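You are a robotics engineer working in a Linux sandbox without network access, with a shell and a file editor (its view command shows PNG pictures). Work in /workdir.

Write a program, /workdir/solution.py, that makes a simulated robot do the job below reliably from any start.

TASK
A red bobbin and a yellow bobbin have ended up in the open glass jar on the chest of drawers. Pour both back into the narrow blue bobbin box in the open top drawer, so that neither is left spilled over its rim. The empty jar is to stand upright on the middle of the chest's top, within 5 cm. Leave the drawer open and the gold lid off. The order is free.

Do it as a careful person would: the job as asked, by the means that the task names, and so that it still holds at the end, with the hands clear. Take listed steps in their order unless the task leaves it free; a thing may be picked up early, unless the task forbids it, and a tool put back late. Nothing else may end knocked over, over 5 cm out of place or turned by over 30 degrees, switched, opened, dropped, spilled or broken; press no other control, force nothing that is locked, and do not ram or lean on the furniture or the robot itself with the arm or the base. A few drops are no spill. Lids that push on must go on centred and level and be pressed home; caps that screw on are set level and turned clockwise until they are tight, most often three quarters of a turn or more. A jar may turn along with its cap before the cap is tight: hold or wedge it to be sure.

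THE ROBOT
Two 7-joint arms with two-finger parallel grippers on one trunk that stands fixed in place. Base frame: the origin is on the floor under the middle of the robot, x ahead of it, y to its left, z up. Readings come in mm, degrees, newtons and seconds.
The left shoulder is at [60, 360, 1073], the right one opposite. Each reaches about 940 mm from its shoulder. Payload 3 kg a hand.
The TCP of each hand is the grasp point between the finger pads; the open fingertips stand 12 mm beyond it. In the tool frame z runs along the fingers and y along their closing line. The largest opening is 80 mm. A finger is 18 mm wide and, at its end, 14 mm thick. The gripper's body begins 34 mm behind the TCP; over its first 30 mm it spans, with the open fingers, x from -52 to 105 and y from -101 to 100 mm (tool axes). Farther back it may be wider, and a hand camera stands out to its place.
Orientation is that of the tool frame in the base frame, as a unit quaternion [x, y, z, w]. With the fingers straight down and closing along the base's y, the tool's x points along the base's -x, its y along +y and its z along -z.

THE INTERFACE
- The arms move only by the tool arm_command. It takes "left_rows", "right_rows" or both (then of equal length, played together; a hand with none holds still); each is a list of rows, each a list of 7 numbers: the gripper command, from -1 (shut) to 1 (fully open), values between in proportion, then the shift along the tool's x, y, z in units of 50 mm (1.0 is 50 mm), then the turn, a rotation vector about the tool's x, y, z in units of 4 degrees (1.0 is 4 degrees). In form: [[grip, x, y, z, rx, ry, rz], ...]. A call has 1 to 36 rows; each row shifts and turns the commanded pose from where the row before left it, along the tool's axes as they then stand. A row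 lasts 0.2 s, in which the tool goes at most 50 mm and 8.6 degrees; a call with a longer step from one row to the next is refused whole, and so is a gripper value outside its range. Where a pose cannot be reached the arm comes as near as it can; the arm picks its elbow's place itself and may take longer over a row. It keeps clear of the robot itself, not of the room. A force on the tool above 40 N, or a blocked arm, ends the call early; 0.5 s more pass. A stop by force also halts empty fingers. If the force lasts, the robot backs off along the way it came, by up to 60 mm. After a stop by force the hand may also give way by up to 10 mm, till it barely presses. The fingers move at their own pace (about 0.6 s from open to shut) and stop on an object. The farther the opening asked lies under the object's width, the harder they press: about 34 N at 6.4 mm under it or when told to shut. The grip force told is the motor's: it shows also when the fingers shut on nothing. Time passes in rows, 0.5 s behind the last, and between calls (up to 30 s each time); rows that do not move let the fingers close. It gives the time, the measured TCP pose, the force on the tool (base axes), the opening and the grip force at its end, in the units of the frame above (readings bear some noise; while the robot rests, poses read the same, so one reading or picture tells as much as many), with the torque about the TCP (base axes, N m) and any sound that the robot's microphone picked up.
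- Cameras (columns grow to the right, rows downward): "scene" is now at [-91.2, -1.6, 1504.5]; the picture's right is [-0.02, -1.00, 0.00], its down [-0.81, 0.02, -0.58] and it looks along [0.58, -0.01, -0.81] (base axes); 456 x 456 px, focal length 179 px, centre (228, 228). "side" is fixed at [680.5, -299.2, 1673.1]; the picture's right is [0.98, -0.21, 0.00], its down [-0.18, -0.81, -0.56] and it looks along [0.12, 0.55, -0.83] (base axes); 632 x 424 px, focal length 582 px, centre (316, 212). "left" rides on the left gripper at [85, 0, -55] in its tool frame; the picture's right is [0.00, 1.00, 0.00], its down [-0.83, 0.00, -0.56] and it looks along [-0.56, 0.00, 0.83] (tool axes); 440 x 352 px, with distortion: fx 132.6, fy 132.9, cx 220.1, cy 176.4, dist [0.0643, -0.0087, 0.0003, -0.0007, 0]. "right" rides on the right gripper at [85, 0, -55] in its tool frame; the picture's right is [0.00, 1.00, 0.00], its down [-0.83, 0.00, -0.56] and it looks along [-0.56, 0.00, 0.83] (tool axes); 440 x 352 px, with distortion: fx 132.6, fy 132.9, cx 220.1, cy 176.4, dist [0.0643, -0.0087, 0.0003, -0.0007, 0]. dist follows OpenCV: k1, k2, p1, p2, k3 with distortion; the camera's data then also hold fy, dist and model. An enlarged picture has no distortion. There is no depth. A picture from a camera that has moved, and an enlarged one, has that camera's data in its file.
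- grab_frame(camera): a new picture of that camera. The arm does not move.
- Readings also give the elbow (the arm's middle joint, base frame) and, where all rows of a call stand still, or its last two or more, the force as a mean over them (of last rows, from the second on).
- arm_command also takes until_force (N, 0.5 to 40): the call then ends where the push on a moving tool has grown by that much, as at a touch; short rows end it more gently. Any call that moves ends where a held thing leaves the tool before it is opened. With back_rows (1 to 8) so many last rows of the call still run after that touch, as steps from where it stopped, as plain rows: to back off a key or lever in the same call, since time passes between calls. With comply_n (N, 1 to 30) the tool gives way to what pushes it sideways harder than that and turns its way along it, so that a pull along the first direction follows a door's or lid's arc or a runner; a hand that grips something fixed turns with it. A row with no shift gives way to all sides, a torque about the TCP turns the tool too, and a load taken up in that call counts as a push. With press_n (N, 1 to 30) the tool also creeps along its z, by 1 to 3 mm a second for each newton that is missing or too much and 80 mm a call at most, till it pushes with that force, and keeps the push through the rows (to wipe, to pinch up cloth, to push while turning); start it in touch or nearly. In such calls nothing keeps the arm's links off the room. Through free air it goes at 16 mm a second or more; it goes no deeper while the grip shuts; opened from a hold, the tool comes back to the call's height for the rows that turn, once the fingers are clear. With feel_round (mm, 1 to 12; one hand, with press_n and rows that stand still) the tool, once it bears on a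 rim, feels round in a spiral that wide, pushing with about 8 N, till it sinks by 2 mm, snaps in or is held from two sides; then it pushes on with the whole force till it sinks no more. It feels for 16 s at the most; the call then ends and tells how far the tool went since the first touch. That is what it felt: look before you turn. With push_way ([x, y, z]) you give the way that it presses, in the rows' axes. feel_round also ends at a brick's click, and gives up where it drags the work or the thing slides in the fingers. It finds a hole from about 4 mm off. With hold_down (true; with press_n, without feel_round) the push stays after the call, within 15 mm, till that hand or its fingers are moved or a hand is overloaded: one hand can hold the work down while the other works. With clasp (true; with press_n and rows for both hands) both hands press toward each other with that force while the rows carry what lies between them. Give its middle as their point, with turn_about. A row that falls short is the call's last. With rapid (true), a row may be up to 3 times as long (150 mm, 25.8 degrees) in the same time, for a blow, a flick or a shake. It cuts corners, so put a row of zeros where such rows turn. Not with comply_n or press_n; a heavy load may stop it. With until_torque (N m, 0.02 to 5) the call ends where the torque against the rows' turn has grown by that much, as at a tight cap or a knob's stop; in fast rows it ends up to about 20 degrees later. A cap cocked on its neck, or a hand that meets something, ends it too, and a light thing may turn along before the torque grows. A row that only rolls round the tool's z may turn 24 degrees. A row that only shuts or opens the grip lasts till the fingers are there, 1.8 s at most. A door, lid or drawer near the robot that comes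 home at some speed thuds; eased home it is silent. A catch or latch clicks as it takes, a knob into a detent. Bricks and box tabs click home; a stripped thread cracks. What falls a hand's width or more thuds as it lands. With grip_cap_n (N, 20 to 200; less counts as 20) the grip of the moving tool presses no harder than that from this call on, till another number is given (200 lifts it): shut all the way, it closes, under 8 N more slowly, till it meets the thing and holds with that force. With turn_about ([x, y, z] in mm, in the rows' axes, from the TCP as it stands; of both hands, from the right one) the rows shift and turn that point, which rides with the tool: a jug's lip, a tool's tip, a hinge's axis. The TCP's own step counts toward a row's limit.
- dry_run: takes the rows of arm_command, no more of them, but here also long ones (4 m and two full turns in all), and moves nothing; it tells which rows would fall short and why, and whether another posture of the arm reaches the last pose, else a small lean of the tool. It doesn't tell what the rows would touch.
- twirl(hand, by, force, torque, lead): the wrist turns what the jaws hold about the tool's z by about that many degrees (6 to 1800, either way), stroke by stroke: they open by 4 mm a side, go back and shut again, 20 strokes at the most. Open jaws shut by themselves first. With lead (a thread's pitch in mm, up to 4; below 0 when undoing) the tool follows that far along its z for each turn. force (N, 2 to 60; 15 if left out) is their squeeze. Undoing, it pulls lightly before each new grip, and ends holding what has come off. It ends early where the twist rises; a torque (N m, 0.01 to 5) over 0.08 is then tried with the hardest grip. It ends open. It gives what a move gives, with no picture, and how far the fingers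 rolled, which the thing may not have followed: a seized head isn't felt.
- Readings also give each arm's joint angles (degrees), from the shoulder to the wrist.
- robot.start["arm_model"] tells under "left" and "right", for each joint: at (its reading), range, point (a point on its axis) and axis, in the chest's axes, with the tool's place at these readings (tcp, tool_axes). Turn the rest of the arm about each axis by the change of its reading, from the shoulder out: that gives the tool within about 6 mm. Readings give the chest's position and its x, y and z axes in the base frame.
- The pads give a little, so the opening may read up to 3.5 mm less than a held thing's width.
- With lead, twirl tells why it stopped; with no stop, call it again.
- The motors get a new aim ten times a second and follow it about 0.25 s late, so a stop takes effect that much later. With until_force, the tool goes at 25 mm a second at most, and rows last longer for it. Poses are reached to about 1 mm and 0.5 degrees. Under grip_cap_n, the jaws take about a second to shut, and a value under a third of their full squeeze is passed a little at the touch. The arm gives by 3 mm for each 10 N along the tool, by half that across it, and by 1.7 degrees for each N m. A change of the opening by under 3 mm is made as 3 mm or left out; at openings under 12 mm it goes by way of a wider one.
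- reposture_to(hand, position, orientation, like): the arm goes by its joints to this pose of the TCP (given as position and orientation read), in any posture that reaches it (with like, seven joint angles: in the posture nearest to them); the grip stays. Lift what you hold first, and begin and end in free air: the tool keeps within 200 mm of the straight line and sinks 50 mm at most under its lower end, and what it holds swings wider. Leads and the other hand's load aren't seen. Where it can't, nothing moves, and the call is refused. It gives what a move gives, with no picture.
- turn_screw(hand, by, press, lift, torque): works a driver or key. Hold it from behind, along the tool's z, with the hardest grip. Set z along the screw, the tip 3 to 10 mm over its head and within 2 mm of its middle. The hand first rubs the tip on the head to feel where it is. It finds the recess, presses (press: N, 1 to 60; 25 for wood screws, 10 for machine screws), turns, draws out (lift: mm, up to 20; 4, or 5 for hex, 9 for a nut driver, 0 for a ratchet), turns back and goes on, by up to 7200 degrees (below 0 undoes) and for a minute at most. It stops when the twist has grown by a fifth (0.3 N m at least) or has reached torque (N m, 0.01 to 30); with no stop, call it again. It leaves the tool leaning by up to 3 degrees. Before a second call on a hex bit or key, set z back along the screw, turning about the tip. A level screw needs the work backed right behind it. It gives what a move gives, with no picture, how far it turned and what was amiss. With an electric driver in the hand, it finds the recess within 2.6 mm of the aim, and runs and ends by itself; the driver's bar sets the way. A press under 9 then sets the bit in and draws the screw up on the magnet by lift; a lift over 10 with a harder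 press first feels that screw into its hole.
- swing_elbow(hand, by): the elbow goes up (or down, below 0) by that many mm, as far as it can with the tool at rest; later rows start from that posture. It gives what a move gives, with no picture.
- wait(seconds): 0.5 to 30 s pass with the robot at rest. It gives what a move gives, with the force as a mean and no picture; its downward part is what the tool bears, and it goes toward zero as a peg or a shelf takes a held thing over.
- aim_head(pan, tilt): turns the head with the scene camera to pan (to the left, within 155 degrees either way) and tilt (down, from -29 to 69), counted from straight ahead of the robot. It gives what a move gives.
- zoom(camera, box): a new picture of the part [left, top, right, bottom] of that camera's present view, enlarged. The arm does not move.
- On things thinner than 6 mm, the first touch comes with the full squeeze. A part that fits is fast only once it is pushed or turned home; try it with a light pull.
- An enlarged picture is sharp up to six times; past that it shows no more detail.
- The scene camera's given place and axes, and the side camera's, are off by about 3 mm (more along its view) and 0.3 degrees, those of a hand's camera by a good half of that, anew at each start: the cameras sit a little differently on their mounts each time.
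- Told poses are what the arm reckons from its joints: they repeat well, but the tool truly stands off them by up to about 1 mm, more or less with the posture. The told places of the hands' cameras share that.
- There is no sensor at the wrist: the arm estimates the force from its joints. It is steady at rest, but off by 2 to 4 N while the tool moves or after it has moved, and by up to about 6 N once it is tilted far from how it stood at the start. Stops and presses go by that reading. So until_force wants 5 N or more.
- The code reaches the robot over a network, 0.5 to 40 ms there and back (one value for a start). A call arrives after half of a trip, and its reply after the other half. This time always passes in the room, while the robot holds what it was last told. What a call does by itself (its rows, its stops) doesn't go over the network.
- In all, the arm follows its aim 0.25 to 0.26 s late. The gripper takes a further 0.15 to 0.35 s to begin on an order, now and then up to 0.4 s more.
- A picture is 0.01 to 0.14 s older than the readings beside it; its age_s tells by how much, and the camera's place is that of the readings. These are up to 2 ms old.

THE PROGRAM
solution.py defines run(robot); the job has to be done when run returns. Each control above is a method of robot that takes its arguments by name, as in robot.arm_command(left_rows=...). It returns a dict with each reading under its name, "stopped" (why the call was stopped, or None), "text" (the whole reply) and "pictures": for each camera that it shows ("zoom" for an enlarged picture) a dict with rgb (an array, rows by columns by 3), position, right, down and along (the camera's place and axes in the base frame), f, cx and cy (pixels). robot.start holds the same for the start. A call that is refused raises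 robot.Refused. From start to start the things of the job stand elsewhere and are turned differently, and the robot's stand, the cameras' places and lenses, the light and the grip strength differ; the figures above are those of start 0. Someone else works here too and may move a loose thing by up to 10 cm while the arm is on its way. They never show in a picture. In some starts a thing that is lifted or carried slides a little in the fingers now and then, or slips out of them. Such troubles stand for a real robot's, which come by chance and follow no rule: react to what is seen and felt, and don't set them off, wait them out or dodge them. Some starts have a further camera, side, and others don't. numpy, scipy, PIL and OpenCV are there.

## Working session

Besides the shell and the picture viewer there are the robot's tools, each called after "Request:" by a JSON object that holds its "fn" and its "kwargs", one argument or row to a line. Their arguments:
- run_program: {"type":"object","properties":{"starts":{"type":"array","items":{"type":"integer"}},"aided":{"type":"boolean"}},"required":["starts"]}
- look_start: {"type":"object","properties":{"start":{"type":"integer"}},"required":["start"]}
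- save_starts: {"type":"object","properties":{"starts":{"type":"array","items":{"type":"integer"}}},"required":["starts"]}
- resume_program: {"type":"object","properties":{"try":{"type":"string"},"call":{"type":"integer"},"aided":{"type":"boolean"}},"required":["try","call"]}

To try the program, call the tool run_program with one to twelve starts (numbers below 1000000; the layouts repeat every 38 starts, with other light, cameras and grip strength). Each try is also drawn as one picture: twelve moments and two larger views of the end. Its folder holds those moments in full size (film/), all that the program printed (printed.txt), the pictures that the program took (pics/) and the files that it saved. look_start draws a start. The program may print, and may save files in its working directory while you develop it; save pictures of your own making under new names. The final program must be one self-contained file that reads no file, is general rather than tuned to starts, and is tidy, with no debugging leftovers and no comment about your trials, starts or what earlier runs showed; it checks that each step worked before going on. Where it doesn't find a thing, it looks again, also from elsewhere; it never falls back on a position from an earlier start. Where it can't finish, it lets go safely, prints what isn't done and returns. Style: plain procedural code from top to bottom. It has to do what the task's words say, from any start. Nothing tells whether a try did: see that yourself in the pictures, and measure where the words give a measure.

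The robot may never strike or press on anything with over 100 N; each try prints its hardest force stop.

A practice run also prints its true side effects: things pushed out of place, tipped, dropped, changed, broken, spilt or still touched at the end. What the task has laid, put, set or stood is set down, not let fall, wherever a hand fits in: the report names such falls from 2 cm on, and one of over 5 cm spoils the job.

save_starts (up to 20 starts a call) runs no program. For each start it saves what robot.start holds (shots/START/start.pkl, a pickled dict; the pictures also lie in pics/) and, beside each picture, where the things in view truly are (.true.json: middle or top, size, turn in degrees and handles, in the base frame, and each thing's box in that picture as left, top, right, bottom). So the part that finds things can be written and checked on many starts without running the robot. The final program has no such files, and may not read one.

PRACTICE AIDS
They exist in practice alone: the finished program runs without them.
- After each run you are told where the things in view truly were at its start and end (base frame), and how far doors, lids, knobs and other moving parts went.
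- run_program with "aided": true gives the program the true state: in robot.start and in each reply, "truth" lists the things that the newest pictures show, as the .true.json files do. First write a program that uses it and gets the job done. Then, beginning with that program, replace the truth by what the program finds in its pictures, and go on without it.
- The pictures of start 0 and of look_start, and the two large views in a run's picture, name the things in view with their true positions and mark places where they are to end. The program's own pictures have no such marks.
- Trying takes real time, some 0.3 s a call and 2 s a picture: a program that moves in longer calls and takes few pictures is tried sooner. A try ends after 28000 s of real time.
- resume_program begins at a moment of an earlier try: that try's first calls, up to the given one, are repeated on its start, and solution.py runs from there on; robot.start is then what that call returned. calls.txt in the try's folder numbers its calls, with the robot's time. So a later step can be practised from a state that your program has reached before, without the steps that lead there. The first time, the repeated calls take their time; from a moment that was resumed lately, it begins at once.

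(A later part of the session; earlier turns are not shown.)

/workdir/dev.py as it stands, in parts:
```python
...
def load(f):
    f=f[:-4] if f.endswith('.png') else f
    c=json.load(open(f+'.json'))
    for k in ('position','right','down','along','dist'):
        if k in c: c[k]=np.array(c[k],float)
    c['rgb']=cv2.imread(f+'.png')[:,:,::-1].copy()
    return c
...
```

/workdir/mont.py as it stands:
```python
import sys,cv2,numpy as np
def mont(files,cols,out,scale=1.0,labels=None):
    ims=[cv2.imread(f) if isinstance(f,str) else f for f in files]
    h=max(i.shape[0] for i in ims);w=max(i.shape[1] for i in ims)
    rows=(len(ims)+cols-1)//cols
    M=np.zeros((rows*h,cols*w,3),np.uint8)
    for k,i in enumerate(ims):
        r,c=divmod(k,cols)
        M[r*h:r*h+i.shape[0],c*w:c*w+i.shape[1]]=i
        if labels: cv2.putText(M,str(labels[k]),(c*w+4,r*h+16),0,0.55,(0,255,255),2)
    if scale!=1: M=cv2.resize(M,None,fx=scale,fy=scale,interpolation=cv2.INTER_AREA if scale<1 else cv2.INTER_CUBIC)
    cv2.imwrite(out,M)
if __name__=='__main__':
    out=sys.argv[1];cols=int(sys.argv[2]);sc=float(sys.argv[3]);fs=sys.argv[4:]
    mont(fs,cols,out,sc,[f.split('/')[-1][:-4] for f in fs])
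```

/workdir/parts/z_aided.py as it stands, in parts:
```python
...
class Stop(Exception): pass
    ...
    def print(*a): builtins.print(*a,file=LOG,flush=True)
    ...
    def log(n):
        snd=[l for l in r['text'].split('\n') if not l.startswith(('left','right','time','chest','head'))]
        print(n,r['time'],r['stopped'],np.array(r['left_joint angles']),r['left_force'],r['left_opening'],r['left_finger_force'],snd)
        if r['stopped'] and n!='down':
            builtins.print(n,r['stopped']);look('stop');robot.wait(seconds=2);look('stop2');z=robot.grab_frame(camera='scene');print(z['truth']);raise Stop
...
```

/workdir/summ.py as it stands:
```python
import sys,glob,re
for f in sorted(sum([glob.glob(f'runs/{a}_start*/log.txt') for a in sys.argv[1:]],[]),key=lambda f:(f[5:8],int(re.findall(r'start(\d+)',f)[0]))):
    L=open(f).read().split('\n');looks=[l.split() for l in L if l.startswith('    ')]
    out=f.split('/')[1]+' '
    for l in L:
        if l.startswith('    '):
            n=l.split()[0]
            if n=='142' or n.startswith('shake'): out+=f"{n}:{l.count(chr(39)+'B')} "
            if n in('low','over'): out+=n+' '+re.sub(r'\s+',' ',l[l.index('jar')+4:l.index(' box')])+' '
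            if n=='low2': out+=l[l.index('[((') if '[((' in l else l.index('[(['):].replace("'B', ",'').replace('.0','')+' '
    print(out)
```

Request:
{"fn": "run_program", "kwargs": {
  "starts": [11,12,13,14,15,16,17,18,19,20,21,22],
  "aided": true
}}

```text
start 11: the program ran to its end; ended at 79 s after 41 calls; force stops 0; side effects: none; picture: runs/008_start11/film.png
truly, at the start (base frame, mm): button jar middle [700.0, 112.0, 896.0], turned -90.0 degrees; bobbin box top [467.0, 373.0, 638.0], turned -64.0 degrees; cloth chest top top [798.0, 270.0, 850.0], turned -90.0 degrees; thread bobbin middle [700.0, 125.0, 860.0], turned -90.0 degrees; bobbin box middle [467.0, 373.0, 643.0], turned -64.0 degrees; thread bobbin middle [700.0, 99.0, 860.0], turned -90.0 degrees; jar lid middle [800.0, -8.0, 857.0], turned -90.0 degrees
truly, at the end (base frame, mm): button jar middle [798.0, 271.0, 896.0], turned -90.0 degrees; bobbin box top [467.0, 373.0, 638.0], turned -64.0 degrees; cloth chest top top [798.0, 270.0, 850.0], turned -90.0 degrees; thread bobbin middle [461.0, 409.0, 645.0], turned -13.0 degrees; bobbin box middle [467.0, 373.0, 643.0], turned -64.0 degrees; thread bobbin middle [449.0, 372.0, 650.0], turned -160.0 degrees; jar lid middle [800.0, -8.0, 857.0], turned -90.0 degrees; top cloth chest drawer middle [422.0, 270.0, 684.0], slid to 310.0 (shut 0.0, open 313.0)
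truly, parts that move: top cloth chest drawer slides from 0 (shut) to 313 (open) mm: 310 at the start, 310 to 310 on the way, 310 at the end; middle cloth chest drawer slides from 0 (shut) to 313 (open) mm: 0 at the start, 0 to 0 on the way, 0 at the end

start 12: the program ran to its end; ended at 86 s after 39 calls; force stops 0; side effects: none; picture: runs/008_start12/film.png
truly, at the start (base frame, mm): button jar middle [619.0, 200.0, 896.0], turned -90.0 degrees; bobbin box top [463.0, 430.0, 638.0], turned 64.0 degrees; cloth chest top top [798.0, 320.0, 850.0], turned -90.0 degrees; thread bobbin middle [619.0, 213.0, 860.0], turned -90.0 degrees; bobbin box middle [463.0, 430.0, 643.0], turned 64.0 degrees; jar lid middle [719.0, 80.0, 857.0], turned -90.0 degrees
truly, at the end (base frame, mm): button jar middle [808.0, 328.0, 896.0], turned -90.0 degrees; bobbin box top [463.0, 430.0, 638.0], turned 64.0 degrees; cloth chest top top [798.0, 320.0, 850.0], turned -90.0 degrees; thread bobbin middle [456.0, 397.0, 645.0], turned 166.0 degrees; bobbin box middle [463.0, 430.0, 643.0], turned 64.0 degrees; thread bobbin middle [465.0, 427.0, 645.0], turned 132.0 degrees; jar lid middle [719.0, 80.0, 857.0], turned -90.0 degrees; top cloth chest drawer middle [423.0, 320.0, 684.0], slid to 310.0 (shut 0.0, open 313.0)
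truly, parts that move: top cloth chest drawer slides from 0 (shut) to 313 (open) mm: 310 at the start, 310 to 310 on the way, 310 at the end; middle cloth chest drawer slides from 0 (shut) to 313 (open) mm: 0 at the start, 0 to 0 on the way, 0 at the end

start 13: the program ran to its end; ended at 73 s after 37 calls; force stops 0; side effects: none; picture: runs/008_start13/film.png
truly, at the start (base frame, mm): button jar middle [750.0, 69.0, 896.0], turned -90.0 degrees; bobbin box top [500.0, 309.0, 638.0], turned -120.0 degrees; cloth chest top top [848.0, 270.0, 850.0], turned -90.0 degrees; thread bobbin middle [750.0, 82.0, 860.0], turned -90.0 degrees; bobbin box middle [500.0, 309.0, 643.0], turned -120.0 degrees; thread bobbin middle [750.0, 56.0, 860.0], turned -90.0 degrees; jar lid middle [850.0, -51.0, 857.0], turned -90.0 degrees
truly, at the end (base frame, mm): button jar middle [850.0, 272.0, 896.0], turned -90.0 degrees; bobbin box top [500.0, 309.0, 638.0], turned -120.0 degrees; cloth chest top top [848.0, 270.0, 850.0], turned -90.0 degrees; thread bobbin middle [484.0, 317.0, 645.0], turned -96.0 degrees; bobbin box middle [500.0, 309.0, 643.0], turned -120.0 degrees; thread bobbin middle [511.0, 331.0, 645.0], turned 133.0 degrees; jar lid middle [850.0, -51.0, 857.0], turned -90.0 degrees; top cloth chest drawer middle [472.0, 270.0, 684.0], slid to 310.0 (shut 0.0, open 313.0)
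truly, parts that move: top cloth chest drawer slides from 0 (shut) to 313 (open) mm: 310 at the start, 310 to 310 on the way, 310 at the end; middle cloth chest drawer slides from 0 (shut) to 313 (open) mm: 0 at the start, 0 to 0 on the way, 0 at the end

start 14: the program ran to its end; ended at 90 s after 38 calls; force stops 0; side effects: none; picture: runs/008_start14/film.png
truly, at the start (base frame, mm): button jar middle [700.0, 120.0, 896.0], turned -90.0 degrees; bobbin box top [470.0, 436.0, 638.0], turned -53.0 degrees; cloth chest top top [798.0, 270.0, 850.0], turned -90.0 degrees; thread bobbin middle [700.0, 133.0, 860.0], turned -90.0 degrees; bobbin box middle [470.0, 436.0, 643.0], turned -53.0 degrees; thread bobbin middle [700.0, 107.0, 860.0], turned -90.0 degrees; jar lid middle [800.0, 0.0, 857.0], turned -90.0 degrees
truly, at the end (base frame, mm): button jar middle [798.0, 270.0, 896.0], turned -90.0 degrees; bobbin box top [470.0, 436.0, 638.0], turned -53.0 degrees; cloth chest top top [798.0, 270.0, 850.0], turned -90.0 degrees; thread bobbin middle [465.0, 430.0, 645.0], turned 13.0 degrees; bobbin box middle [470.0, 436.0, 643.0], turned -53.0 degrees; thread bobbin middle [474.0, 404.0, 650.0], turned 72.0 degrees; jar lid middle [800.0, 0.0, 857.0], turned -90.0 degrees; top cloth chest drawer middle [423.0, 270.0, 684.0], slid to 310.0 (shut 0.0, open 313.0)
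truly, parts that move: top cloth chest drawer slides from 0 (shut) to 313 (open) mm: 310 at the start, 310 to 310 on the way, 310 at the end; middle cloth chest drawer slides from 0 (shut) to 313 (open) mm: 0 at the start, 0 to 0 on the way, 0 at the end

start 15: the program ran to its end; ended at 79 s after 40 calls; force stops 0; side effects: none; picture: runs/008_start15/film.png
truly, at the start (base frame, mm): button jar middle [700.0, 64.0, 896.0], turned -90.0 degrees; bobbin box top [496.0, 360.0, 638.0], turned -89.0 degrees; cloth chest top top [798.0, 270.0, 850.0], turned -90.0 degrees; thread bobbin middle [700.0, 77.0, 860.0], turned -90.0 degrees; bobbin box middle [496.0, 360.0, 643.0], turned -89.0 degrees; thread bobbin middle [700.0, 51.0, 860.0], turned -90.0 degrees; jar lid middle [800.0, -56.0, 857.0], turned -90.0 degrees
truly, at the end (base frame, mm): button jar middle [798.0, 271.0, 896.0], turned -90.0 degrees; bobbin box top [496.0, 360.0, 638.0], turned -89.0 degrees; cloth chest top top [798.0, 270.0, 850.0], turned -90.0 degrees; thread bobbin middle [501.0, 362.0, 650.0], turned 12.0 degrees; bobbin box middle [496.0, 360.0, 643.0], turned -89.0 degrees; thread bobbin middle [479.0, 369.0, 649.0], turned 29.0 degrees; jar lid middle [800.0, -56.0, 857.0], turned -90.0 degrees; top cloth chest drawer middle [423.0, 270.0, 684.0], slid to 310.0 (shut 0.0, open 313.0)
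truly, parts that move: top cloth chest drawer slides from 0 (shut) to 313 (open) mm: 310 at the start, 310 to 310 on the way, 310 at the end; middle cloth chest drawer slides from 0 (shut) to 313 (open) mm: 0 at the start, 0 to 0 on the way, 0 at the end

start 16: the program ran to its end; ended at 35 s after 16 calls; force stops 0; side effects: none; picture: runs/008_start16/film.png
truly, at the start (base frame, mm): button jar middle [718.0, 150.0, 896.0], turned -90.0 degrees; bobbin box top [541.0, 285.0, 638.0], turned 42.0 degrees; cloth chest top top [848.0, 270.0, 850.0], turned -90.0 degrees; thread bobbin middle [718.0, 163.0, 860.0], turned -90.0 degrees; bobbin box middle [541.0, 285.0, 643.0], turned 42.0 degrees; thread bobbin middle [718.0, 137.0, 860.0], turned -90.0 degrees
truly, at the end (base frame, mm): button jar middle [684.0, 200.0, 896.0], turned -75.0 degrees; bobbin box top [541.0, 285.0, 638.0], turned 42.0 degrees; cloth chest top top [848.0, 270.0, 850.0], turned -90.0 degrees; thread bobbin middle [685.0, 196.0, 860.0], turned -63.0 degrees; bobbin box middle [541.0, 285.0, 643.0], turned 42.0 degrees; thread bobbin middle [705.0, 196.0, 860.0], turned -71.0 degrees; jar lid middle [818.0, 30.0, 857.0], turned -90.0 degrees; top cloth chest drawer middle [473.0, 270.0, 684.0], slid to 310.0 (shut 0.0, open 313.0)
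truly, parts that move: top cloth chest drawer slides from 0 (shut) to 313 (open) mm: 310 at the start, 310 to 310 on the way, 310 at the end
station stopped in row 9 (left hand): the held thing left the tool; the commanded pose is now the measured one

start 17: the program ran to its end; ended at 86 s after 48 calls; force stops 0; side effects: none; picture: runs/008_start17/film.png
truly, at the start (base frame, mm): button jar middle [684.0, 200.0, 896.0], turned -90.0 degrees; bobbin box top [518.0, 411.0, 638.0], turned 93.0 degrees; cloth chest top top [848.0, 320.0, 850.0], turned -90.0 degrees; thread bobbin middle [684.0, 213.0, 860.0], turned -90.0 degrees; bobbin box middle [518.0, 411.0, 643.0], turned 93.0 degrees; thread bobbin middle [684.0, 187.0, 860.0], turned -90.0 degrees; jar lid middle [784.0, 80.0, 857.0], turned -90.0 degrees
truly, at the end (base frame, mm): button jar middle [849.0, 321.0, 896.0], turned -90.0 degrees; bobbin box top [518.0, 411.0, 638.0], turned 93.0 degrees; cloth chest top top [848.0, 320.0, 850.0], turned -90.0 degrees; thread bobbin middle [516.0, 408.0, 661.0], turned 12.0 degrees; bobbin box middle [518.0, 411.0, 643.0], turned 93.0 degrees; thread bobbin middle [514.0, 403.0, 645.0], turned 59.0 degrees; jar lid middle [784.0, 80.0, 857.0], turned -90.0 degrees; top cloth chest drawer middle [473.0, 320.0, 684.0], slid to 310.0 (shut 0.0, open 313.0)
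truly, parts that move: top cloth chest drawer slides from 0 (shut) to 313 (open) mm: 310 at the start, 310 to 310 on the way, 310 at the end; middle cloth chest drawer slides from 0 (shut) to 313 (open) mm: 0 at the start, 0 to 0 on the way, 0 at the end

start 18: the program ran to its end; ended at 79 s after 40 calls; force stops 0; side effects: none; picture: runs/008_start18/film.png
truly, at the start (base frame, mm): button jar middle [750.0, 94.0, 896.0], turned -90.0 degrees; bobbin box top [566.0, 350.0, 638.0], turned 82.0 degrees; cloth chest top top [848.0, 270.0, 850.0], turned -90.0 degrees; bobbin box middle [566.0, 350.0, 643.0], turned 82.0 degrees; thread bobbin middle [750.0, 81.0, 860.0], turned -90.0 degrees; jar lid middle [850.0, -26.0, 857.0], turned -90.0 degrees
truly, at the end (base frame, mm): button jar middle [848.0, 271.0, 896.0], turned -90.0 degrees; bobbin box top [566.0, 350.0, 638.0], turned 82.0 degrees; cloth chest top top [848.0, 270.0, 850.0], turned -90.0 degrees; thread bobbin middle [569.0, 350.0, 645.0], turned 47.0 degrees; bobbin box middle [566.0, 350.0, 643.0], turned 82.0 degrees; thread bobbin middle [549.0, 354.0, 645.0], turned 79.0 degrees; jar lid middle [850.0, -26.0, 857.0], turned -90.0 degrees; top cloth chest drawer middle [472.0, 270.0, 684.0], slid to 310.0 (shut 0.0, open 313.0)
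truly, parts that move: top cloth chest drawer slides from 0 (shut) to 313 (open) mm: 310 at the start, 310 to 310 on the way, 310 at the end; middle cloth chest drawer slides from 0 (shut) to 313 (open) mm: 0 at the start, 0 to 0 on the way, 0 at the end

start 19: the program ran to its end; ended at 86 s after 39 calls; force stops 0; side effects: none; picture: runs/008_start19/film.png
truly, at the start (base frame, mm): button jar middle [719.0, 150.0, 896.0], turned -90.0 degrees; bobbin box top [559.0, 431.0, 638.0], turned -151.0 degrees; cloth chest top top [848.0, 270.0, 850.0], turned -90.0 degrees; thread bobbin middle [719.0, 163.0, 860.0], turned -90.0 degrees; bobbin box middle [559.0, 431.0, 643.0], turned -151.0 degrees; thread bobbin middle [719.0, 137.0, 860.0], turned -90.0 degrees; jar lid middle [819.0, 30.0, 857.0], turned -90.0 degrees
truly, at the end (base frame, mm): button jar middle [862.0, 279.0, 896.0], turned -90.0 degrees; bobbin box top [559.0, 431.0, 638.0], turned -151.0 degrees; cloth chest top top [848.0, 270.0, 850.0], turned -90.0 degrees; thread bobbin middle [526.0, 399.0, 645.0], turned -158.0 degrees; bobbin box middle [559.0, 431.0, 643.0], turned -151.0 degrees; thread bobbin middle [540.0, 422.0, 650.0], turned -34.0 degrees; jar lid middle [819.0, 30.0, 857.0], turned -90.0 degrees; top cloth chest drawer middle [473.0, 270.0, 684.0], slid to 310.0 (shut 0.0, open 313.0)
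truly, parts that move: top cloth chest drawer slides from 0 (shut) to 313 (open) mm: 310 at the start, 310 to 310 on the way, 310 at the end; middle cloth chest drawer slides from 0 (shut) to 313 (open) mm: 0 at the start, 0 to 0 on the way, 0 at the end

start 20: the program ran to its end; ended at 81 s after 46 calls; force stops 0; side effects: none; picture: runs/008_start20/film.png
truly, at the start (base frame, mm): button jar middle [750.0, 66.0, 896.0], turned -90.0 degrees; bobbin box top [626.0, 333.0, 638.0], turned 146.0 degrees; cloth chest top top [848.0, 270.0, 850.0], turned -90.0 degrees; bobbin box middle [626.0, 333.0, 643.0], turned 146.0 degrees; thread bobbin middle [750.0, 53.0, 860.0], turned -90.0 degrees; jar lid middle [850.0, -54.0, 857.0], turned -90.0 degrees
truly, at the end (base frame, mm): button jar middle [848.0, 271.0, 896.0], turned -90.0 degrees; bobbin box top [626.0, 333.0, 638.0], turned 146.0 degrees; cloth chest top top [848.0, 270.0, 850.0], turned -90.0 degrees; bobbin box middle [626.0, 333.0, 643.0], turned 146.0 degrees; thread bobbin middle [620.0, 350.0, 645.0], turned -38.0 degrees; jar lid middle [850.0, -54.0, 857.0], turned -90.0 degrees; top cloth chest drawer middle [473.0, 270.0, 684.0], slid to 310.0 (shut 0.0, open 313.0)
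truly, parts that move: top cloth chest drawer slides from 0 (shut) to 313 (open) mm: 310 at the start, 310 to 310 on the way, 310 at the end; middle cloth chest drawer slides from 0 (shut) to 313 (open) mm: 0 at the start, 0 to 0 on the way, 0 at the end

start 21: the program ran to its end; ended at 75 s after 40 calls; force stops 0; side effects: none; picture: runs/008_start21/film.png
truly, at the start (base frame, mm): button jar middle [668.0, 150.0, 896.0], turned -90.0 degrees; bobbin box top [627.0, 335.0, 638.0], turned 52.0 degrees; cloth chest top top [848.0, 270.0, 850.0], turned -90.0 degrees; thread bobbin middle [668.0, 163.0, 860.0], turned -90.0 degrees; bobbin box middle [627.0, 335.0, 643.0], turned 52.0 degrees; thread bobbin middle [668.0, 137.0, 860.0], turned -90.0 degrees; jar lid middle [768.0, 30.0, 857.0], turned -90.0 degrees
truly, at the end (base frame, mm): button jar middle [853.0, 274.0, 896.0], turned -91.0 degrees; bobbin box top [627.0, 335.0, 638.0], turned 52.0 degrees; cloth chest top top [848.0, 270.0, 850.0], turned -90.0 degrees; thread bobbin middle [639.0, 321.0, 645.0], turned 9.0 degrees; bobbin box middle [627.0, 335.0, 643.0], turned 52.0 degrees; thread bobbin middle [615.0, 341.0, 650.0], turned -13.0 degrees; jar lid middle [768.0, 30.0, 857.0], turned -90.0 degrees; top cloth chest drawer middle [472.0, 270.0, 684.0], slid to 310.0 (shut 0.0, open 313.0)
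truly, parts that move: top cloth chest drawer slides from 0 (shut) to 313 (open) mm: 310 at the start, 310 to 310 on the way, 310 at the end; middle cloth chest drawer slides from 0 (shut) to 313 (open) mm: 0 at the start, 0 to 0 on the way, 0 at the end

start 22: the program ran to its end; ended at 78 s after 38 calls; force stops 0; side effects: none; picture: runs/008_start22/film.png
truly, at the start (base frame, mm): button jar middle [789.0, 150.0, 896.0], turned -90.0 degrees; bobbin box top [528.0, 363.0, 638.0], turned 43.0 degrees; cloth chest top top [848.0, 270.0, 850.0], turned -90.0 degrees; thread bobbin middle [789.0, 163.0, 860.0], turned -90.0 degrees; bobbin box middle [528.0, 363.0, 643.0], turned 43.0 degrees; thread bobbin middle [789.0, 137.0, 860.0], turned -90.0 degrees
truly, at the end (base frame, mm): button jar middle [848.0, 270.0, 896.0], turned -90.0 degrees; bobbin box top [528.0, 363.0, 638.0], turned 43.0 degrees; cloth chest top top [848.0, 270.0, 850.0], turned -90.0 degrees; thread bobbin middle [545.0, 395.0, 645.0], turned -63.0 degrees; bobbin box middle [528.0, 363.0, 643.0], turned 43.0 degrees; thread bobbin middle [525.0, 381.0, 645.0], turned -32.0 degrees; jar lid middle [889.0, 30.0, 857.0], turned -90.0 degrees; top cloth chest drawer middle [473.0, 270.0, 684.0], slid to 310.0 (shut 0.0, open 313.0)
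truly, parts that move: top cloth chest drawer slides from 0 (shut) to 313 (open) mm: 310 at the start, 310 to 310 on the way, 310 at the end; middle cloth chest drawer slides from 0 (shut) to 313 (open) mm: 0 at the start, 0 to 0 on the way, 0 at the end
```

```bash
cd /workdir; python summ.py 008; for s in 16 12 19; do echo; echo == $s; sed -e 's/\.0\b//g' runs/008_start$s/log.txt | cut -c1-200 | grep -v "^swung"; done; grep -h -A1 -E "^(shake|142) " runs/008_start17/log.txt | cut -c1-200
```

```text
008_start11 low [-2.3 -0.6 -0.7] 85 142:0 shake4:2 [(([-35, 10, 645]), 0), (([-7, -17, 650]), 90)] over [0. 1. 0.7] 0 
008_start12 low [ 0.3 -0. -1.8] 80 142:2 [(([-33, -8, 645]), 0), (([-2, -3, 645]), 180)] over [ 1. 0. -4.1] 12 
008_start13 low [-1.1 -0.3 -1.2] 85 142:2 [(([1, -18, 645]), 180), (([-25, -1, 645]), 0)] over [ 0.8 -0.4 -2.4] 4 
008_start14 low [-0.4 0.3 0.3] 85 142:2 [(([2, -8, 645]), 180), (([28, -16, 650]), 90)] over [-0.3 -0.3 -0.9] 0 
008_start15 low [-0.9 -0.1 0.7] 85 142:2 [(([-2, 5, 650]), 90), (([-9, -17, 649]), 90)] over [-0.6 0.2 0.3] 0 
008_start16 
008_start17 low [-0.4 -0.6 -1. ] 85 142:1 shake4:1 shake5:1 shake6:1 shake8:1 [([63, -1, 11], 90), (([-8, 4, 645]), 180)] over [-0.2 0.3 -0.5] 0 
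008_start18 low [ 0.4 -0.4 0.1] 85 142:2 [(([0, -3, 645]), 180), (([2, 17, 645]), 180)] over [0.4 0.8 0.5] 0 
008_start19 low [-2.2 0.6 -1.2] 85 142:2 [(([44, 12, 645]), 0), (([21, -1, 650]), 90)] over [ 3.6 -0. -10.6] 17 
008_start20 low [0.2 0.3 0.8] 85 142:1 shake4:1 shake5:1 shake6:1 shake8:1 [(([14, -11, 645]), 0)] over [0.6 0.2 0.7] 0 
008_start21 low [ 0.4 -0.1 -6.3] 83 142:2 [(([-4, -18, 645]), 0), (([-3, 13, 650]), 90)] over [ 0.7 0.3 -11.6] 8 
008_start22 low [-0.8 -0.8 0.3] 85 142:2 [(([34, 12, 645]), 0), (([10, 15, 645]), 0)] over [-0.3 -0.8 0.5] 0 

== 16
[[ 66.7 -20.2 -20.5 -20.2  -5.4 -20.3  -5.3 646.5  17.4   4.7 -14.6   0.6]] [23.5  4.9 25.6 22.3]
    survey jar [ 251.   331.  -228.4] 0 box [541. 285.  42.] [([287, 318, -277], 0), ([287, 344, -277], 0)]
pre 23.4 None [ 51.1  24.5  -8.3 122.4 -99.9  75.1 -32. ] [3.7, -0.3, -1] 80 0.1 []
    pre jar [119.8   0.1 -60.9] 0 box [541. 285.  42.] [([126, 11, -143], 0), ([113, -11, -143], 0)]
near 24.6 None [  46.9   34.5  -10.3  116.  -104.4   70.8  -27.2] [2.6, -2.8, -0.8] 80 0 []
    near jar [65.4 -0.2 -0.4] 0 box [541. 285.  42.] [([72, 11, -83], 0), ([59, -11, -83], 0)]
at 26.5 None [  42.4   38.4  -12.8  109.5 -108.4   65.8  -27.7] [2.7, -2.5, 1.1] 80 0.2 []
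    at jar [-0.2 -0.5 -0.2] 0 box [541. 285.  42.] [([6, 11, -83], 0), ([-7, -12, -83], 0)]
shut 28.4 None [  42.4   38.4  -12.8  109.5 -108.4   65.8  -27.8] [2.9, -2.8, 0.8] 71.2 42.4 []
lift 29.7 None [  42.6   33.3  -13.2  111.4 -108.    64.9  -31.1] [2, -0.2, -2.7] 71.2 41.6 []
    lift jar [-0.2  0.6 -0. ] 0 box [541. 285.  42.] [([6, 11, -84], 0), ([-7, -11, -84], 0)]
station 31.9 stopped in row 9 (left hand): the held thing left the tool; the commanded pose is now the measured one [ 29.4  17.8  -8.6 116.1 -63.   52.3 -61. ] [2.3, -0.4, -1.2] 42.2 0 ['stopped in ro
    stop jar [ 27.4 -29.4 -69.6] 0 box [541. 285.  42.] [([46, -31, -146], 4), ([56, -49, -140], 0)]
    stop2 jar [ 27.4 -29.4 -69.6] 0 box [541. 285.  42.] [([47, -33, -147], 0), ([56, -49, -140], 0)]
[{'name': 'button jar', 'centre': [684, 200, 896], 'size': [72, 72, 93], 'yaw': -75, 'tilt': 0, 'foot_top_z': [850, 943]}, {'name': 'bobbin box', 'top': [541, 285, 638], 'size': [106, 54], 'yaw': 42},

== 12
[[247.1  19.3   0.   20.7  -0.3  19.9  -1.2 646.1  18.    2.6  13.5   0.7]] [21.4  5.  16.2 24.6]
    survey jar [ 283.6  209.3 -217.1] 0 box [463. 430.  64.] [([319, 196, -266], 0)]
pre 23.2 None [ 52.5  11.8  -4.2 142.2 -98.5  80.6 -25.9] [-0.5, -3.2, -2.1] 80.1 0.1 []
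    pre jar [120.    0.7 -61. ] 0 box [463. 430.  64.] [([126, 12, -144], 0)]
near 24.4 None [  50.9   23.4   -9.9  136.4 -104.5   76.5  -18.4] [-2.3, -2.9, -3.7] 80.1 0.1 []
    near jar [64.9 -0.8 -0.2] 0 box [463. 430.  64.] [([71, 11, -83], 0)]
at 26.3 None [  46.1   26.4  -13.4  131.4 -110.9   71.6  -19.2] [0.6, -2.4, -1.4] 80.1 0 []
    at jar [ 0.5 -0.2 -0.4] 0 box [463. 430.  64.] [([7, 11, -83], 0), ([-6, -12, -83], 0)]
shut 28.2 None [  46.1   26.4  -13.4  131.4 -110.9   71.6  -19.3] [1.3, -2.3, -1.5] 71.4 33.1 []
lift 29.5 None [  46.1   20.1  -13.9  133.4 -110.9   70.5  -23. ] [0.3, -2.4, -5] 71.4 33.4 []
    lift jar [0.3 0.3 0.1] 1 box [463. 430.  64.] [([6, 11, -83], 1), ([-7, -12, -83], 1)]
station 40.2 None [ 21.4  28.7 -26.3  97.3  25.2  64.   51.7] [0.3, 0.1, -1.6] 71.4 32.5 []
    station jar [ 1.  -0.8 -0.3] 75 box [463. 430.  64.] [([20, 9, -83], 75), ([20, -11, -82], 75)]
high 45.8 None [ 73.9  45.8 -99.4 137.5  53.5  74.8   8. ] [0, 1.6, -0.7] 71.4 32.8 []
    high jar [ 0.4  0.2 -2.2] 70 box [463. 430.  64.] [([23, 10, -84], 71), ([23, -11, -84], 70)]
low 48 None [ 49.1  54.7 -55.8 141.1 113.5  50.6 -28.8] [-2.4, -2, -2.7] 71.4 33.3 []
    low jar [ 0.3 -0.  -1.8] 80 box [463. 430.  64.] [([25, 9, -83], 80), ([24, -11, -83], 80)]
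100 49.9 None [ 56.2  62.9 -50.4 137.3 129.6  35.9 -32.8] [0.5, 0.6, -2.5] 71.4 33 []
142 57.2 None [ 66.8  80.5 -37.6 119.  140.  -17.3 -22. ] [-1, -2.7, -4.5] 71.4 32.7 []
    142 jar [ 0.2 -0.5 -0.4] 133 box [463. 430.  64.] [(('B', [-33, -8, 645]), 0), (('B', [-2, -3, 645]), 180)]
back 62 None [ 50.   57.4 -52.8 138.8 120.9  45.4 -32. ] [-0.2, 0.3, -2.5] 71.4 32.3 []
    back jar [ 0.7 -0.6 -0.3] 82 box [463. 430.  64.] [(('B', [-33, -8, 645]), 0), (('B', [-2, -3, 645]), 180)]
low2 62.8 None [ 48.   53.4 -54.8 141.  113.4  49.4 -29.1] [2.4, 1, -0.9] 71.4 33.2 []
    low2 jar [ 0.6 -1.1 -1. ] 77 box [463. 430.  64.] [(('B', [-33, -8, 645]), 0), (('B', [-2, -3, 645]), 180)]
station 66.5 None [ 52.   52.6 -71.5  94.7  58.8  81.1  35.5] [-0.4, 1, -2.8] 71.4 32.7 []
over 79.9 None [  31.8   37.2  -23.4  106.2 -124.1   49.9  -21.4] [-1, -3.6, -6.7] 71.4 33.5 []
    over jar [ 1.   0.  -4.1] 12 box [463. 430.  64.] [(('B', [-33, -8, 645]), 0)]
over 80.6 None [  31.3   40.8  -22.8  104.6 -123.6   51.3  -20.2] [-0.3, -3.7, -4.8] 71.4 33 []
down 82.2 stopped in row 5 (left hand): the force on the tool changed by as much as was asked; the commanded pose now lies on the row's line, as far along as the tool got [  31.2   41.2  -22.7  104.6 
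end 86 None [  40.1   21.1  -22.4  123.5 -119.5   57.9  -26.9] [0.1, -2.3, -3] 80.1 0 []
    end jar [112.3   1.3 -88.8] 0 box [463. 430.  64.] [(('B', [-33, -8, 645]), 0)]

== 19
[[234.4  14.7  -3.6  25.5  -6.6  -9.7  -5.4 646.6  17.6   1.5  26.7   0.7]] [21.4  5.  16.1 21.9]
    survey jar [ 196.7  194.6 -334.6] 0 box [ 559.  431. -151.] [([233, 182, -384], 0), ([233, 208, -384], 0)]
pre 23.1 None [ 50.5  24.5  -7.7 122.2 -99.8  75.1 -32.4] [-0.4, 4, -0.1] 80.1 0.1 []
    pre jar [120.2  -0.2 -60.7] 0 box [ 559.  431. -151.] [([127, 11, -143], 0), ([114, -11, -143], 0)]
near 24.2 None [  46.4   34.8   -9.8  115.7 -104.8   71.1  -27. ] [-0.9, 3.2, 1] 80.1 0.1 []
    near jar [64.3 -0.4 -0.5] 0 box [ 559.  431. -151.] [([71, 11, -83], 0), ([58, -12, -83], 0)]
at 26.1 None [  41.8   38.4  -12.2  109.3 -108.6   65.7  -28. ] [-0.3, 2.9, -0.4] 80.1 0 []
    at jar [ 0.7  0.9 -0. ] 0 box [ 559.  431. -151.] [([7, 12, -82], 0), ([-6, -10, -83], 0)]
shut 28 None [  41.9   38.5  -12.2  109.2 -108.6   65.8  -28.2] [0.2, 2.6, 0.6] 71.4 29.4 []
lift 29.3 None [  42.1   33.5  -12.7  111.2 -108.    65.4  -31.2] [-2.5, 3.1, -3.1] 71.4 29.8 []
    lift jar [0.4 0.  0.8] 0 box [ 559.  431. -151.] [([7, 12, -83], 0), ([-6, -10, -83], 0)]
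station 39.5 None [ 17.3  30.5 -21.3  92.9  21.4  66.5  42. ] [-0.5, 3.3, -1.8] 71.4 30 []
    station jar [-1.4 -0.3 -1.1] 75 box [ 559.  431. -151.] [([19, 11, -84], 75), ([19, -10, -84], 75)]
high 45 None [ 68.9  42.5 -90.5 128.2  50.4  74.    4.5] [-0.1, 2.4, -0.5] 71.4 29.9 []
    high jar [-1.6 -0.4 -0.5] 75 box [ 559.  431. -151.] [([18, 11, -84], 76), ([19, -10, -84], 76)]
low 47.9 None [ 47.6  54.6 -52.9 131.8 100.3  46.9 -26.4] [1.6, 0.7, -2.4] 71.4 29.8 []
    low jar [-2.2  0.6 -1.2] 85 box [ 559.  431. -151.] [([18, 10, -85], 86), ([18, -10, -85], 86)]
100 49.8 None [ 51.8  62.7 -48.7 126.4 114.   32.5 -30.1] [-1.1, 3.7, 0.3] 71.4 30 []
142 57.8 None [ 59.8  82.1 -38.7 110.1 121.1 -17.4 -17.4] [0.6, 6.1, 0.5] 71.4 30.1 []
    142 jar [-0.8  1.7 -1.9] 138 box [ 559.  431. -151.] [(('B', [44, 12, 645]), 0), (('B', [21, -1, 650]), 90)]
back 62.6 None [ 48.   59.  -51.2 127.6 105.8  43.3 -27.1] [-0.6, 1.3, -1.8] 71.4 30 []
    back jar [-1.1  1.  -1.2] 86 box [ 559.  431. -151.] [(('B', [44, 12, 645]), 0), (('B', [21, -1, 650]), 90)]
low2 63.3 None [ 48.5  55.6 -53.7 131.9 100.7  48.1 -26.4] [0, 3.1, -2.2] 71.4 30.1 []
    low2 jar [-1.7  0.8 -1.7] 77 box [ 559.  431. -151.] [(('B', [44, 12, 645]), 0), (('B', [21, -1, 650]), 90)]
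station 66.8 None [ 48.7  52.7 -69.   89.8  56.   83.5  25.2] [-0.8, 2.8, -3.5] 71.4 29.9 []
over 79.8 None [  30.4   45.4  -20.5   91.4 -115.    48.   -31.2] [-1.8, 2.6, -2.8] 71.4 29.9 []
    over jar [  3.6  -0.  -10.6] 17 box [ 559.  431. -151.] [(('B', [44, 12, 645]), 0), (('B', [21, -1, 650]), 90)]
over 80.5 None [  30.3   48.4  -20.3   90.3 -115.7   49.6  -28.6] [-1.2, 3, 4.4] 71.4 30.2 []
down 81.6 stopped in row 3 (left hand): the force on the tool changed by as much as was asked; the commanded pose now lies on the row's line, as far along as the tool got [  30.3   48.4  -20.3   90.3 
end 85.5 None [  39.6   28.8  -20.2  110.6 -113.1   55.8  -32.9] [-2.2, 3.4, -0.3] 80.1 0 []
    end jar [117.3  -0.3 -95.5] 0 box [ 559.  431. -151.] [(('B', [44, 12, 645]), 0), (('B', [21, -1, 650]), 90)]
142 52.4 None [  36.6   66.2  -52.3  130.   115.3   99.3 -168.3] [0.4, 1.1, -0.2] 71.3 28.8 []
    142 jar [-0.4 -0.3 -1. ] 141 box [518. 411.  93.] [([12.0, 1.0, -1.0], 90), (('B', [-8.0, 4.0, 645.0]), 180)]
shake 54.4 None [  36.4   66.2  -52.5  130.1  115.4  100.1 -168.7] [1.3, 2.6, 0.0] 71.3 28.6 []
    shake4 jar [-0.5  0.  -1. ] 142 box [518. 411.  93.] [([11.0, 3.0, 1.0], 90), (('B', [-8.0, 4.0, 645.0]), 180)]
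shake 56.3 None [  36.9   66.2  -52.7  130.5  115.9   99.9 -168.3] [-0.5, 1.1, -0.9] 71.3 29.2 []
    shake5 jar [-0.5 -0.1 -1. ] 142 box [518. 411.  93.] [([11.0, 3.0, 3.0], 90), (('B', [-8.0, 4.0, 645.0]), 180)]
shake 58.2 None [  36.5   65.9  -52.4  130.3  115.2   99.6 -168.8] [0.9, 1.0, -1.3] 71.3 28.7 []
    shake6 jar [-0.1 -0.7 -1.1] 142 box [518. 411.  93.] [([10.0, 2.0, 3.0], 90), (('B', [-8.0, 4.0, 645.0]), 180)]
shake 60.1 None [  37.    66.3  -52.8  130.6  116.    99.9 -168.3] [0.4, 0.7, -1.5] 71.3 28.9 []
    shake8 jar [-0.4  0.  -1. ] 141 box [518. 411.  93.] [([10.0, 2.0, 4.0], 90), (('B', [-8.0, 4.0, 645.0]), 180)]
```

View /workdir/runs/008_start16/film.png

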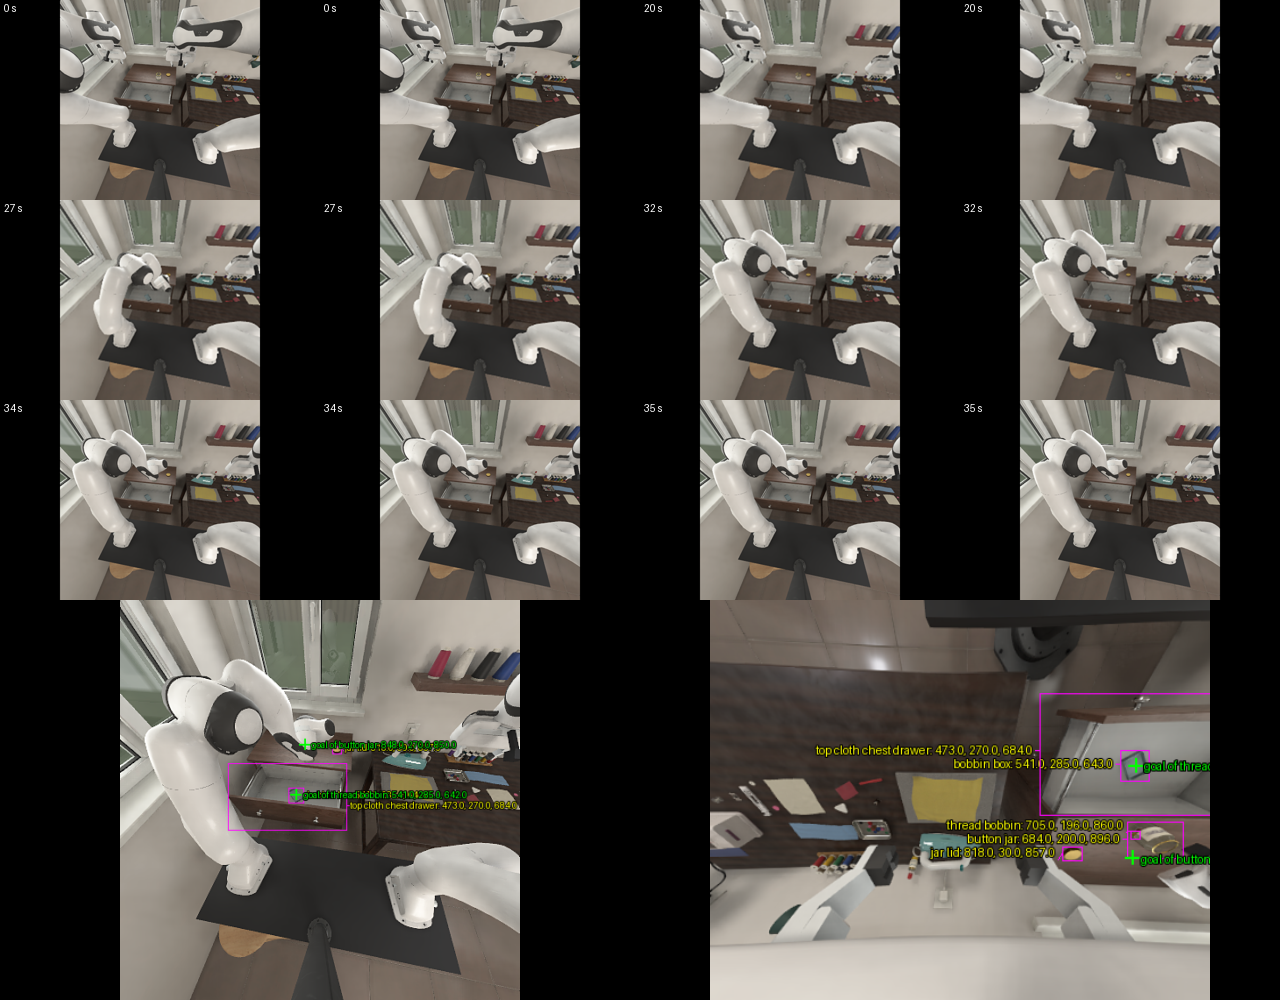

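```bash
cd /workdir; cat > t_ch.py <<'E'
import numpy as np,cv2,pickle,sys
from dev import *
from mont import mont
def ch(rgb):
    L=np.log(cv2.GaussianBlur(rgb.astype(np.float32),(0,0),0.8)+12)
    L=L-np.median((L-L[...,1:2]).reshape(-1,3),0)
    r,g,b=L[...,0],L[...,1],L[...,2]
    return r-g,(g+b)/2-r,g-b
ims=[]
def add(rgb):
    ims.append(rgb[:,:,::-1])
    for c,s in zip(ch(rgb),(300,400,200)): ims.append(np.repeat(np.clip(128+c*s,0,255).astype(np.uint8)[...,None],3,2))
for s in (3,21): add(load(f'shots/{s}/pics/000_left.png')['rgb'])
D=pickle.load(open('runs/008_start20/data.pkl','rb'))
for d in D:
    if d['name'] in('pre','high','low2'): add(d['pic']['rgb'])
mont(ims,4,'v/m.png',0.9)
print(D[0]['pic'].keys())
E
python t_ch.py
```

```text
dict_keys(['position', 'right', 'down', 'along', 'f', 'cx', 'cy', 'fy', 'dist', 'model', 'age_s', 'rgb'])
```

View /workdir/v/m.png

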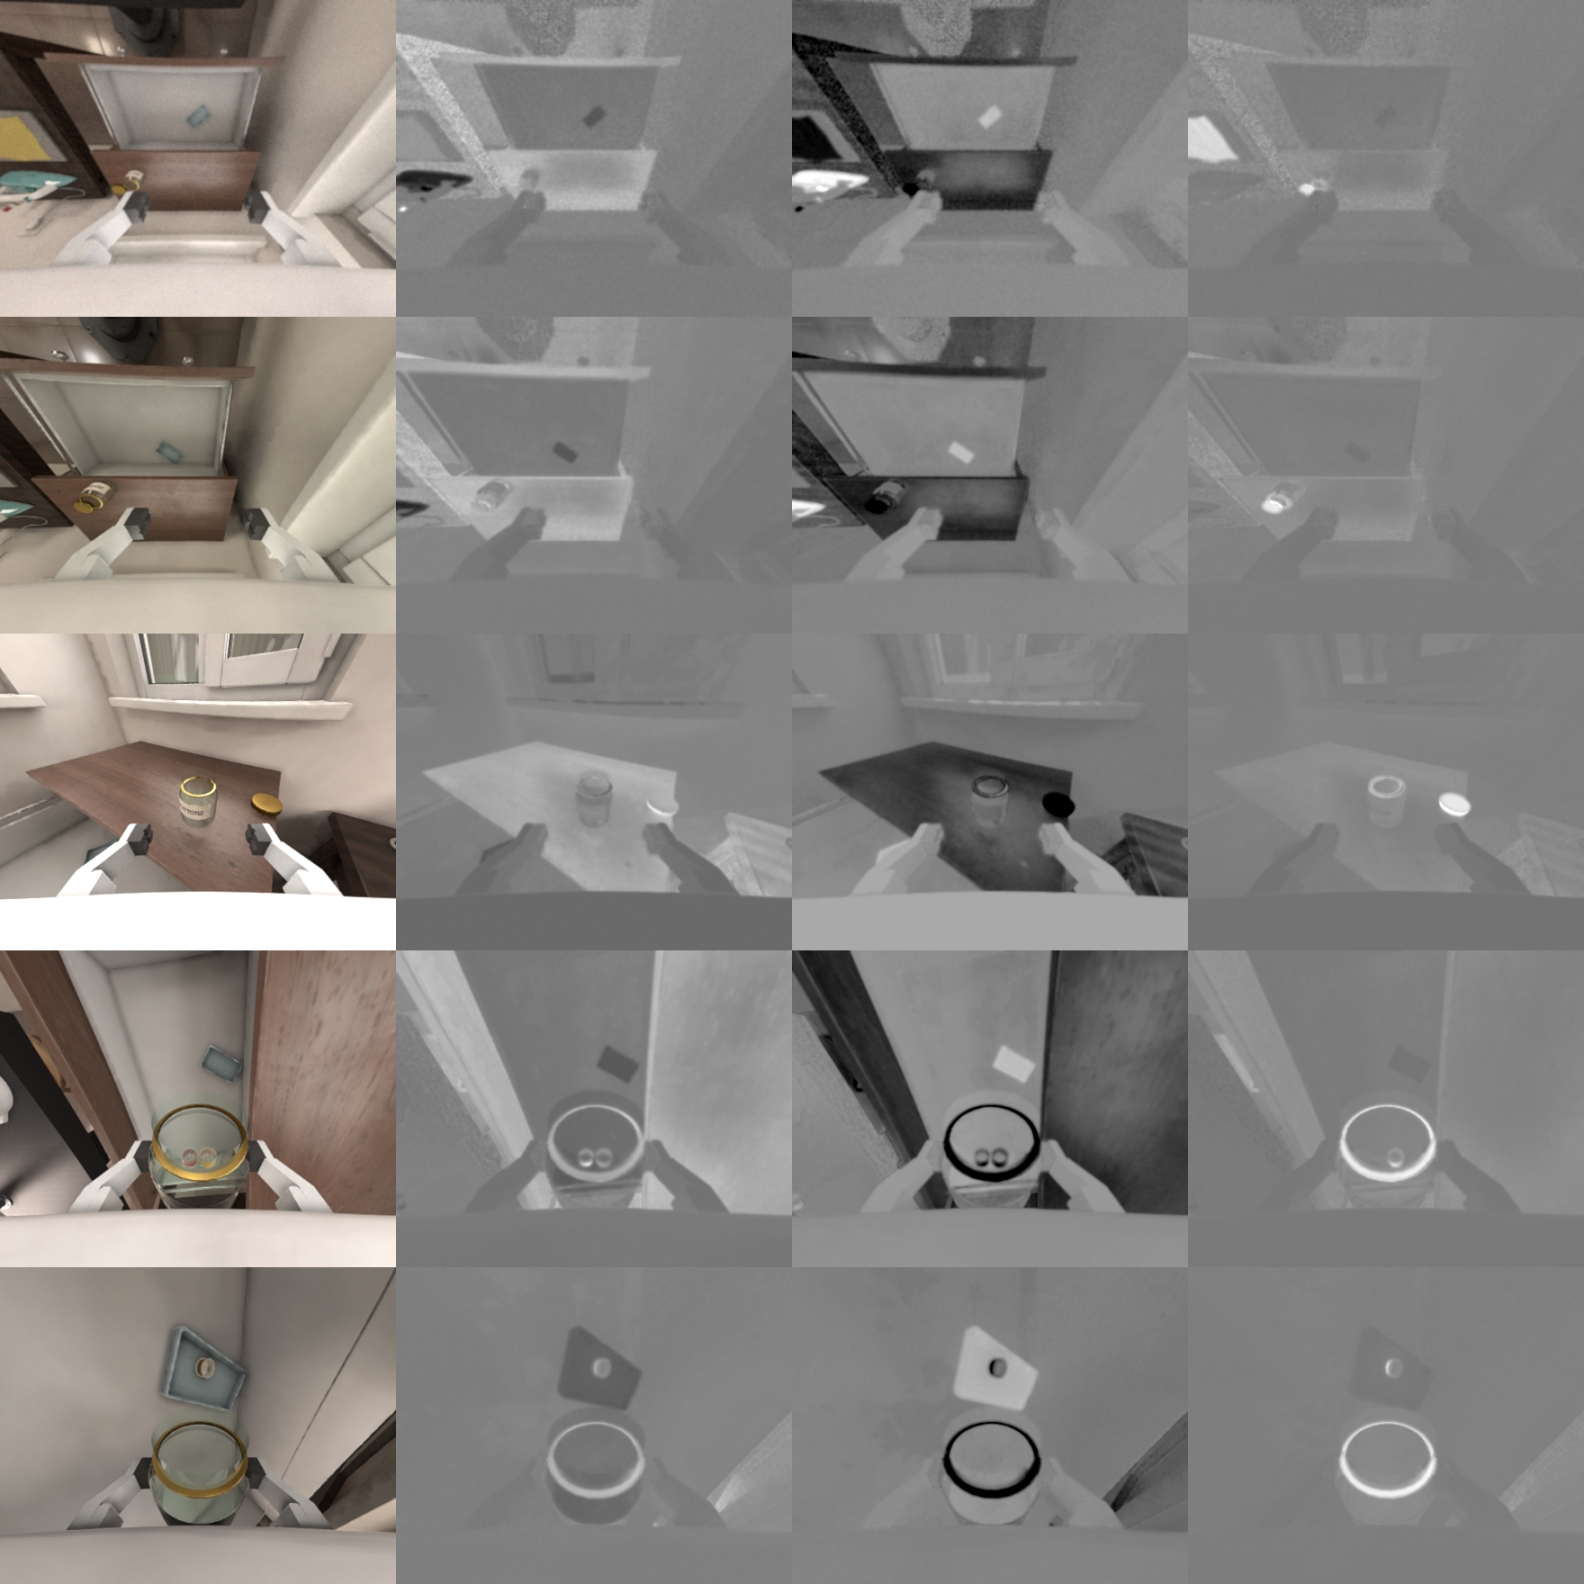

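```bash
cd /workdir; grep -E "^    |^\[\[|^142|^shake|^back" runs/008_start20/log.txt | sed -e 's/\.0\b//g' | cut -c1-190; python - <<'E'
import pickle,numpy as np
from mont import mont
D=pickle.load(open('runs/008_start20/data.pkl','rb'))
S=[d for d in D if d['name'] in('low','142','shake4','shake8','back','low2')]
mont([d['pic']['rgb'][:,:,::-1] for d in S],3,'v/m.png',1.2,[d['name'] for d in S])
E
```

```text
[[ 82.8 -35.6 -48.2  33.5  11.7  16.5  11.6 650.1  10.8  11.8  35.    0.6]] [20.8  4.8 15.9 17.1]
    survey jar [ 245.9  265.5 -230.3] 0 box [626. 333. 146.] [([282, 278, -279], 0)]
    pre jar [119.9   0.5 -60.6] 0 box [626. 333. 146.] [([113, -11, -143], 0)]
    near jar [65.1 -0.6 -0.8] 0 box [626. 333. 146.] [([58, -12, -83], 0)]
    at jar [ 0.1 -0.1 -0. ] 0 box [626. 333. 146.] [([6, 11, -83], 0), ([-6, -11, -82], 0)]
    lift jar [ 0.4 -0.   0.2] 0 box [626. 333. 146.] [([7, 11, -82], 0), ([-6, -11, -82], 0)]
    station jar [ 0.5 -0.1  0.7] 75 box [626. 333. 146.] [([20, 10, -83], 75), ([20, -10, -83], 75)]
    high jar [-0.2 -0.5  1.3] 75 box [626. 333. 146.] [([20, 10, -82], 75), ([20, -10, -83], 75)]
    low jar [0.2 0.3 0.8] 85 box [626. 333. 146.] [([19, 12, -83], 85), ([21, -8, -83], 85)]
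142 49.4 None [  41.6   64.   -44.9  129.6  146.3   93.5 -177.7] [0.4, -0.7, -4.2] 71.3 28.3 []
    142 jar [ 0.7 -0.   1.1] 141 box [626. 333. 146.] [(('B', [14, -11, 645]), 0)]
shake 51.3 None [  42.    63.9  -44.9  130.1  147.2   93.9 -177.6] [-0.6, -1.4, -5] 71.3 28 []
    shake4 jar [ 0.4 -0.1  1. ] 142 box [626. 333. 146.] [(('B', [14, -11, 645]), 0)]
shake 53.2 None [  41.9   63.6  -44.9  130.1  146.9   93.4 -178. ] [1.5, -1.2, -3.7] 71.3 27.5 []
    shake5 jar [ 0.8 -0.3  0.6] 141 box [626. 333. 146.] [(('B', [14, -11, 645]), 0)]
shake 55.1 None [  41.9   64.1  -45.1  129.9  146.7   94.4 -177.6] [1.7, -2, -3.8] 71.3 28.3 []
    shake6 jar [0.4 0.4 0.2] 142 box [626. 333. 146.] [(('B', [14, -11, 645]), 0)]
shake 57.1 None [  42.2   63.9  -45.2  130.2  146.8   93.8 -177.1] [1.6, -2.4, -4.5] 71.3 27.6 []
    shake8 jar [0.7 0.1 0.5] 142 box [626. 333. 146.] [(('B', [14, -11, 645]), 0)]
back 61.8 None [  73.    68.7  -53.3  128.8  145.4   43.8 -185.1] [1.3, 0.6, -2.3] 71.3 27.3 []
    back jar [ 0.1 -0.5  0.6] 90 box [626. 333. 146.] [(('B', [14, -11, 645]), 0)]
    low2 jar [ 0.1 -0.4  0.6] 85 box [626. 333. 146.] [(('B', [14, -11, 645]), 0)]
    over jar [0.6 0.2 0.7] 0 box [626. 333. 146.] [(('B', [14, -11, 645]), 0)]
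    end jar [ 99.7   1.7 -81.1] 0 box [626. 333. 146.] [(('B', [14, -11, 645]), 0)]
```

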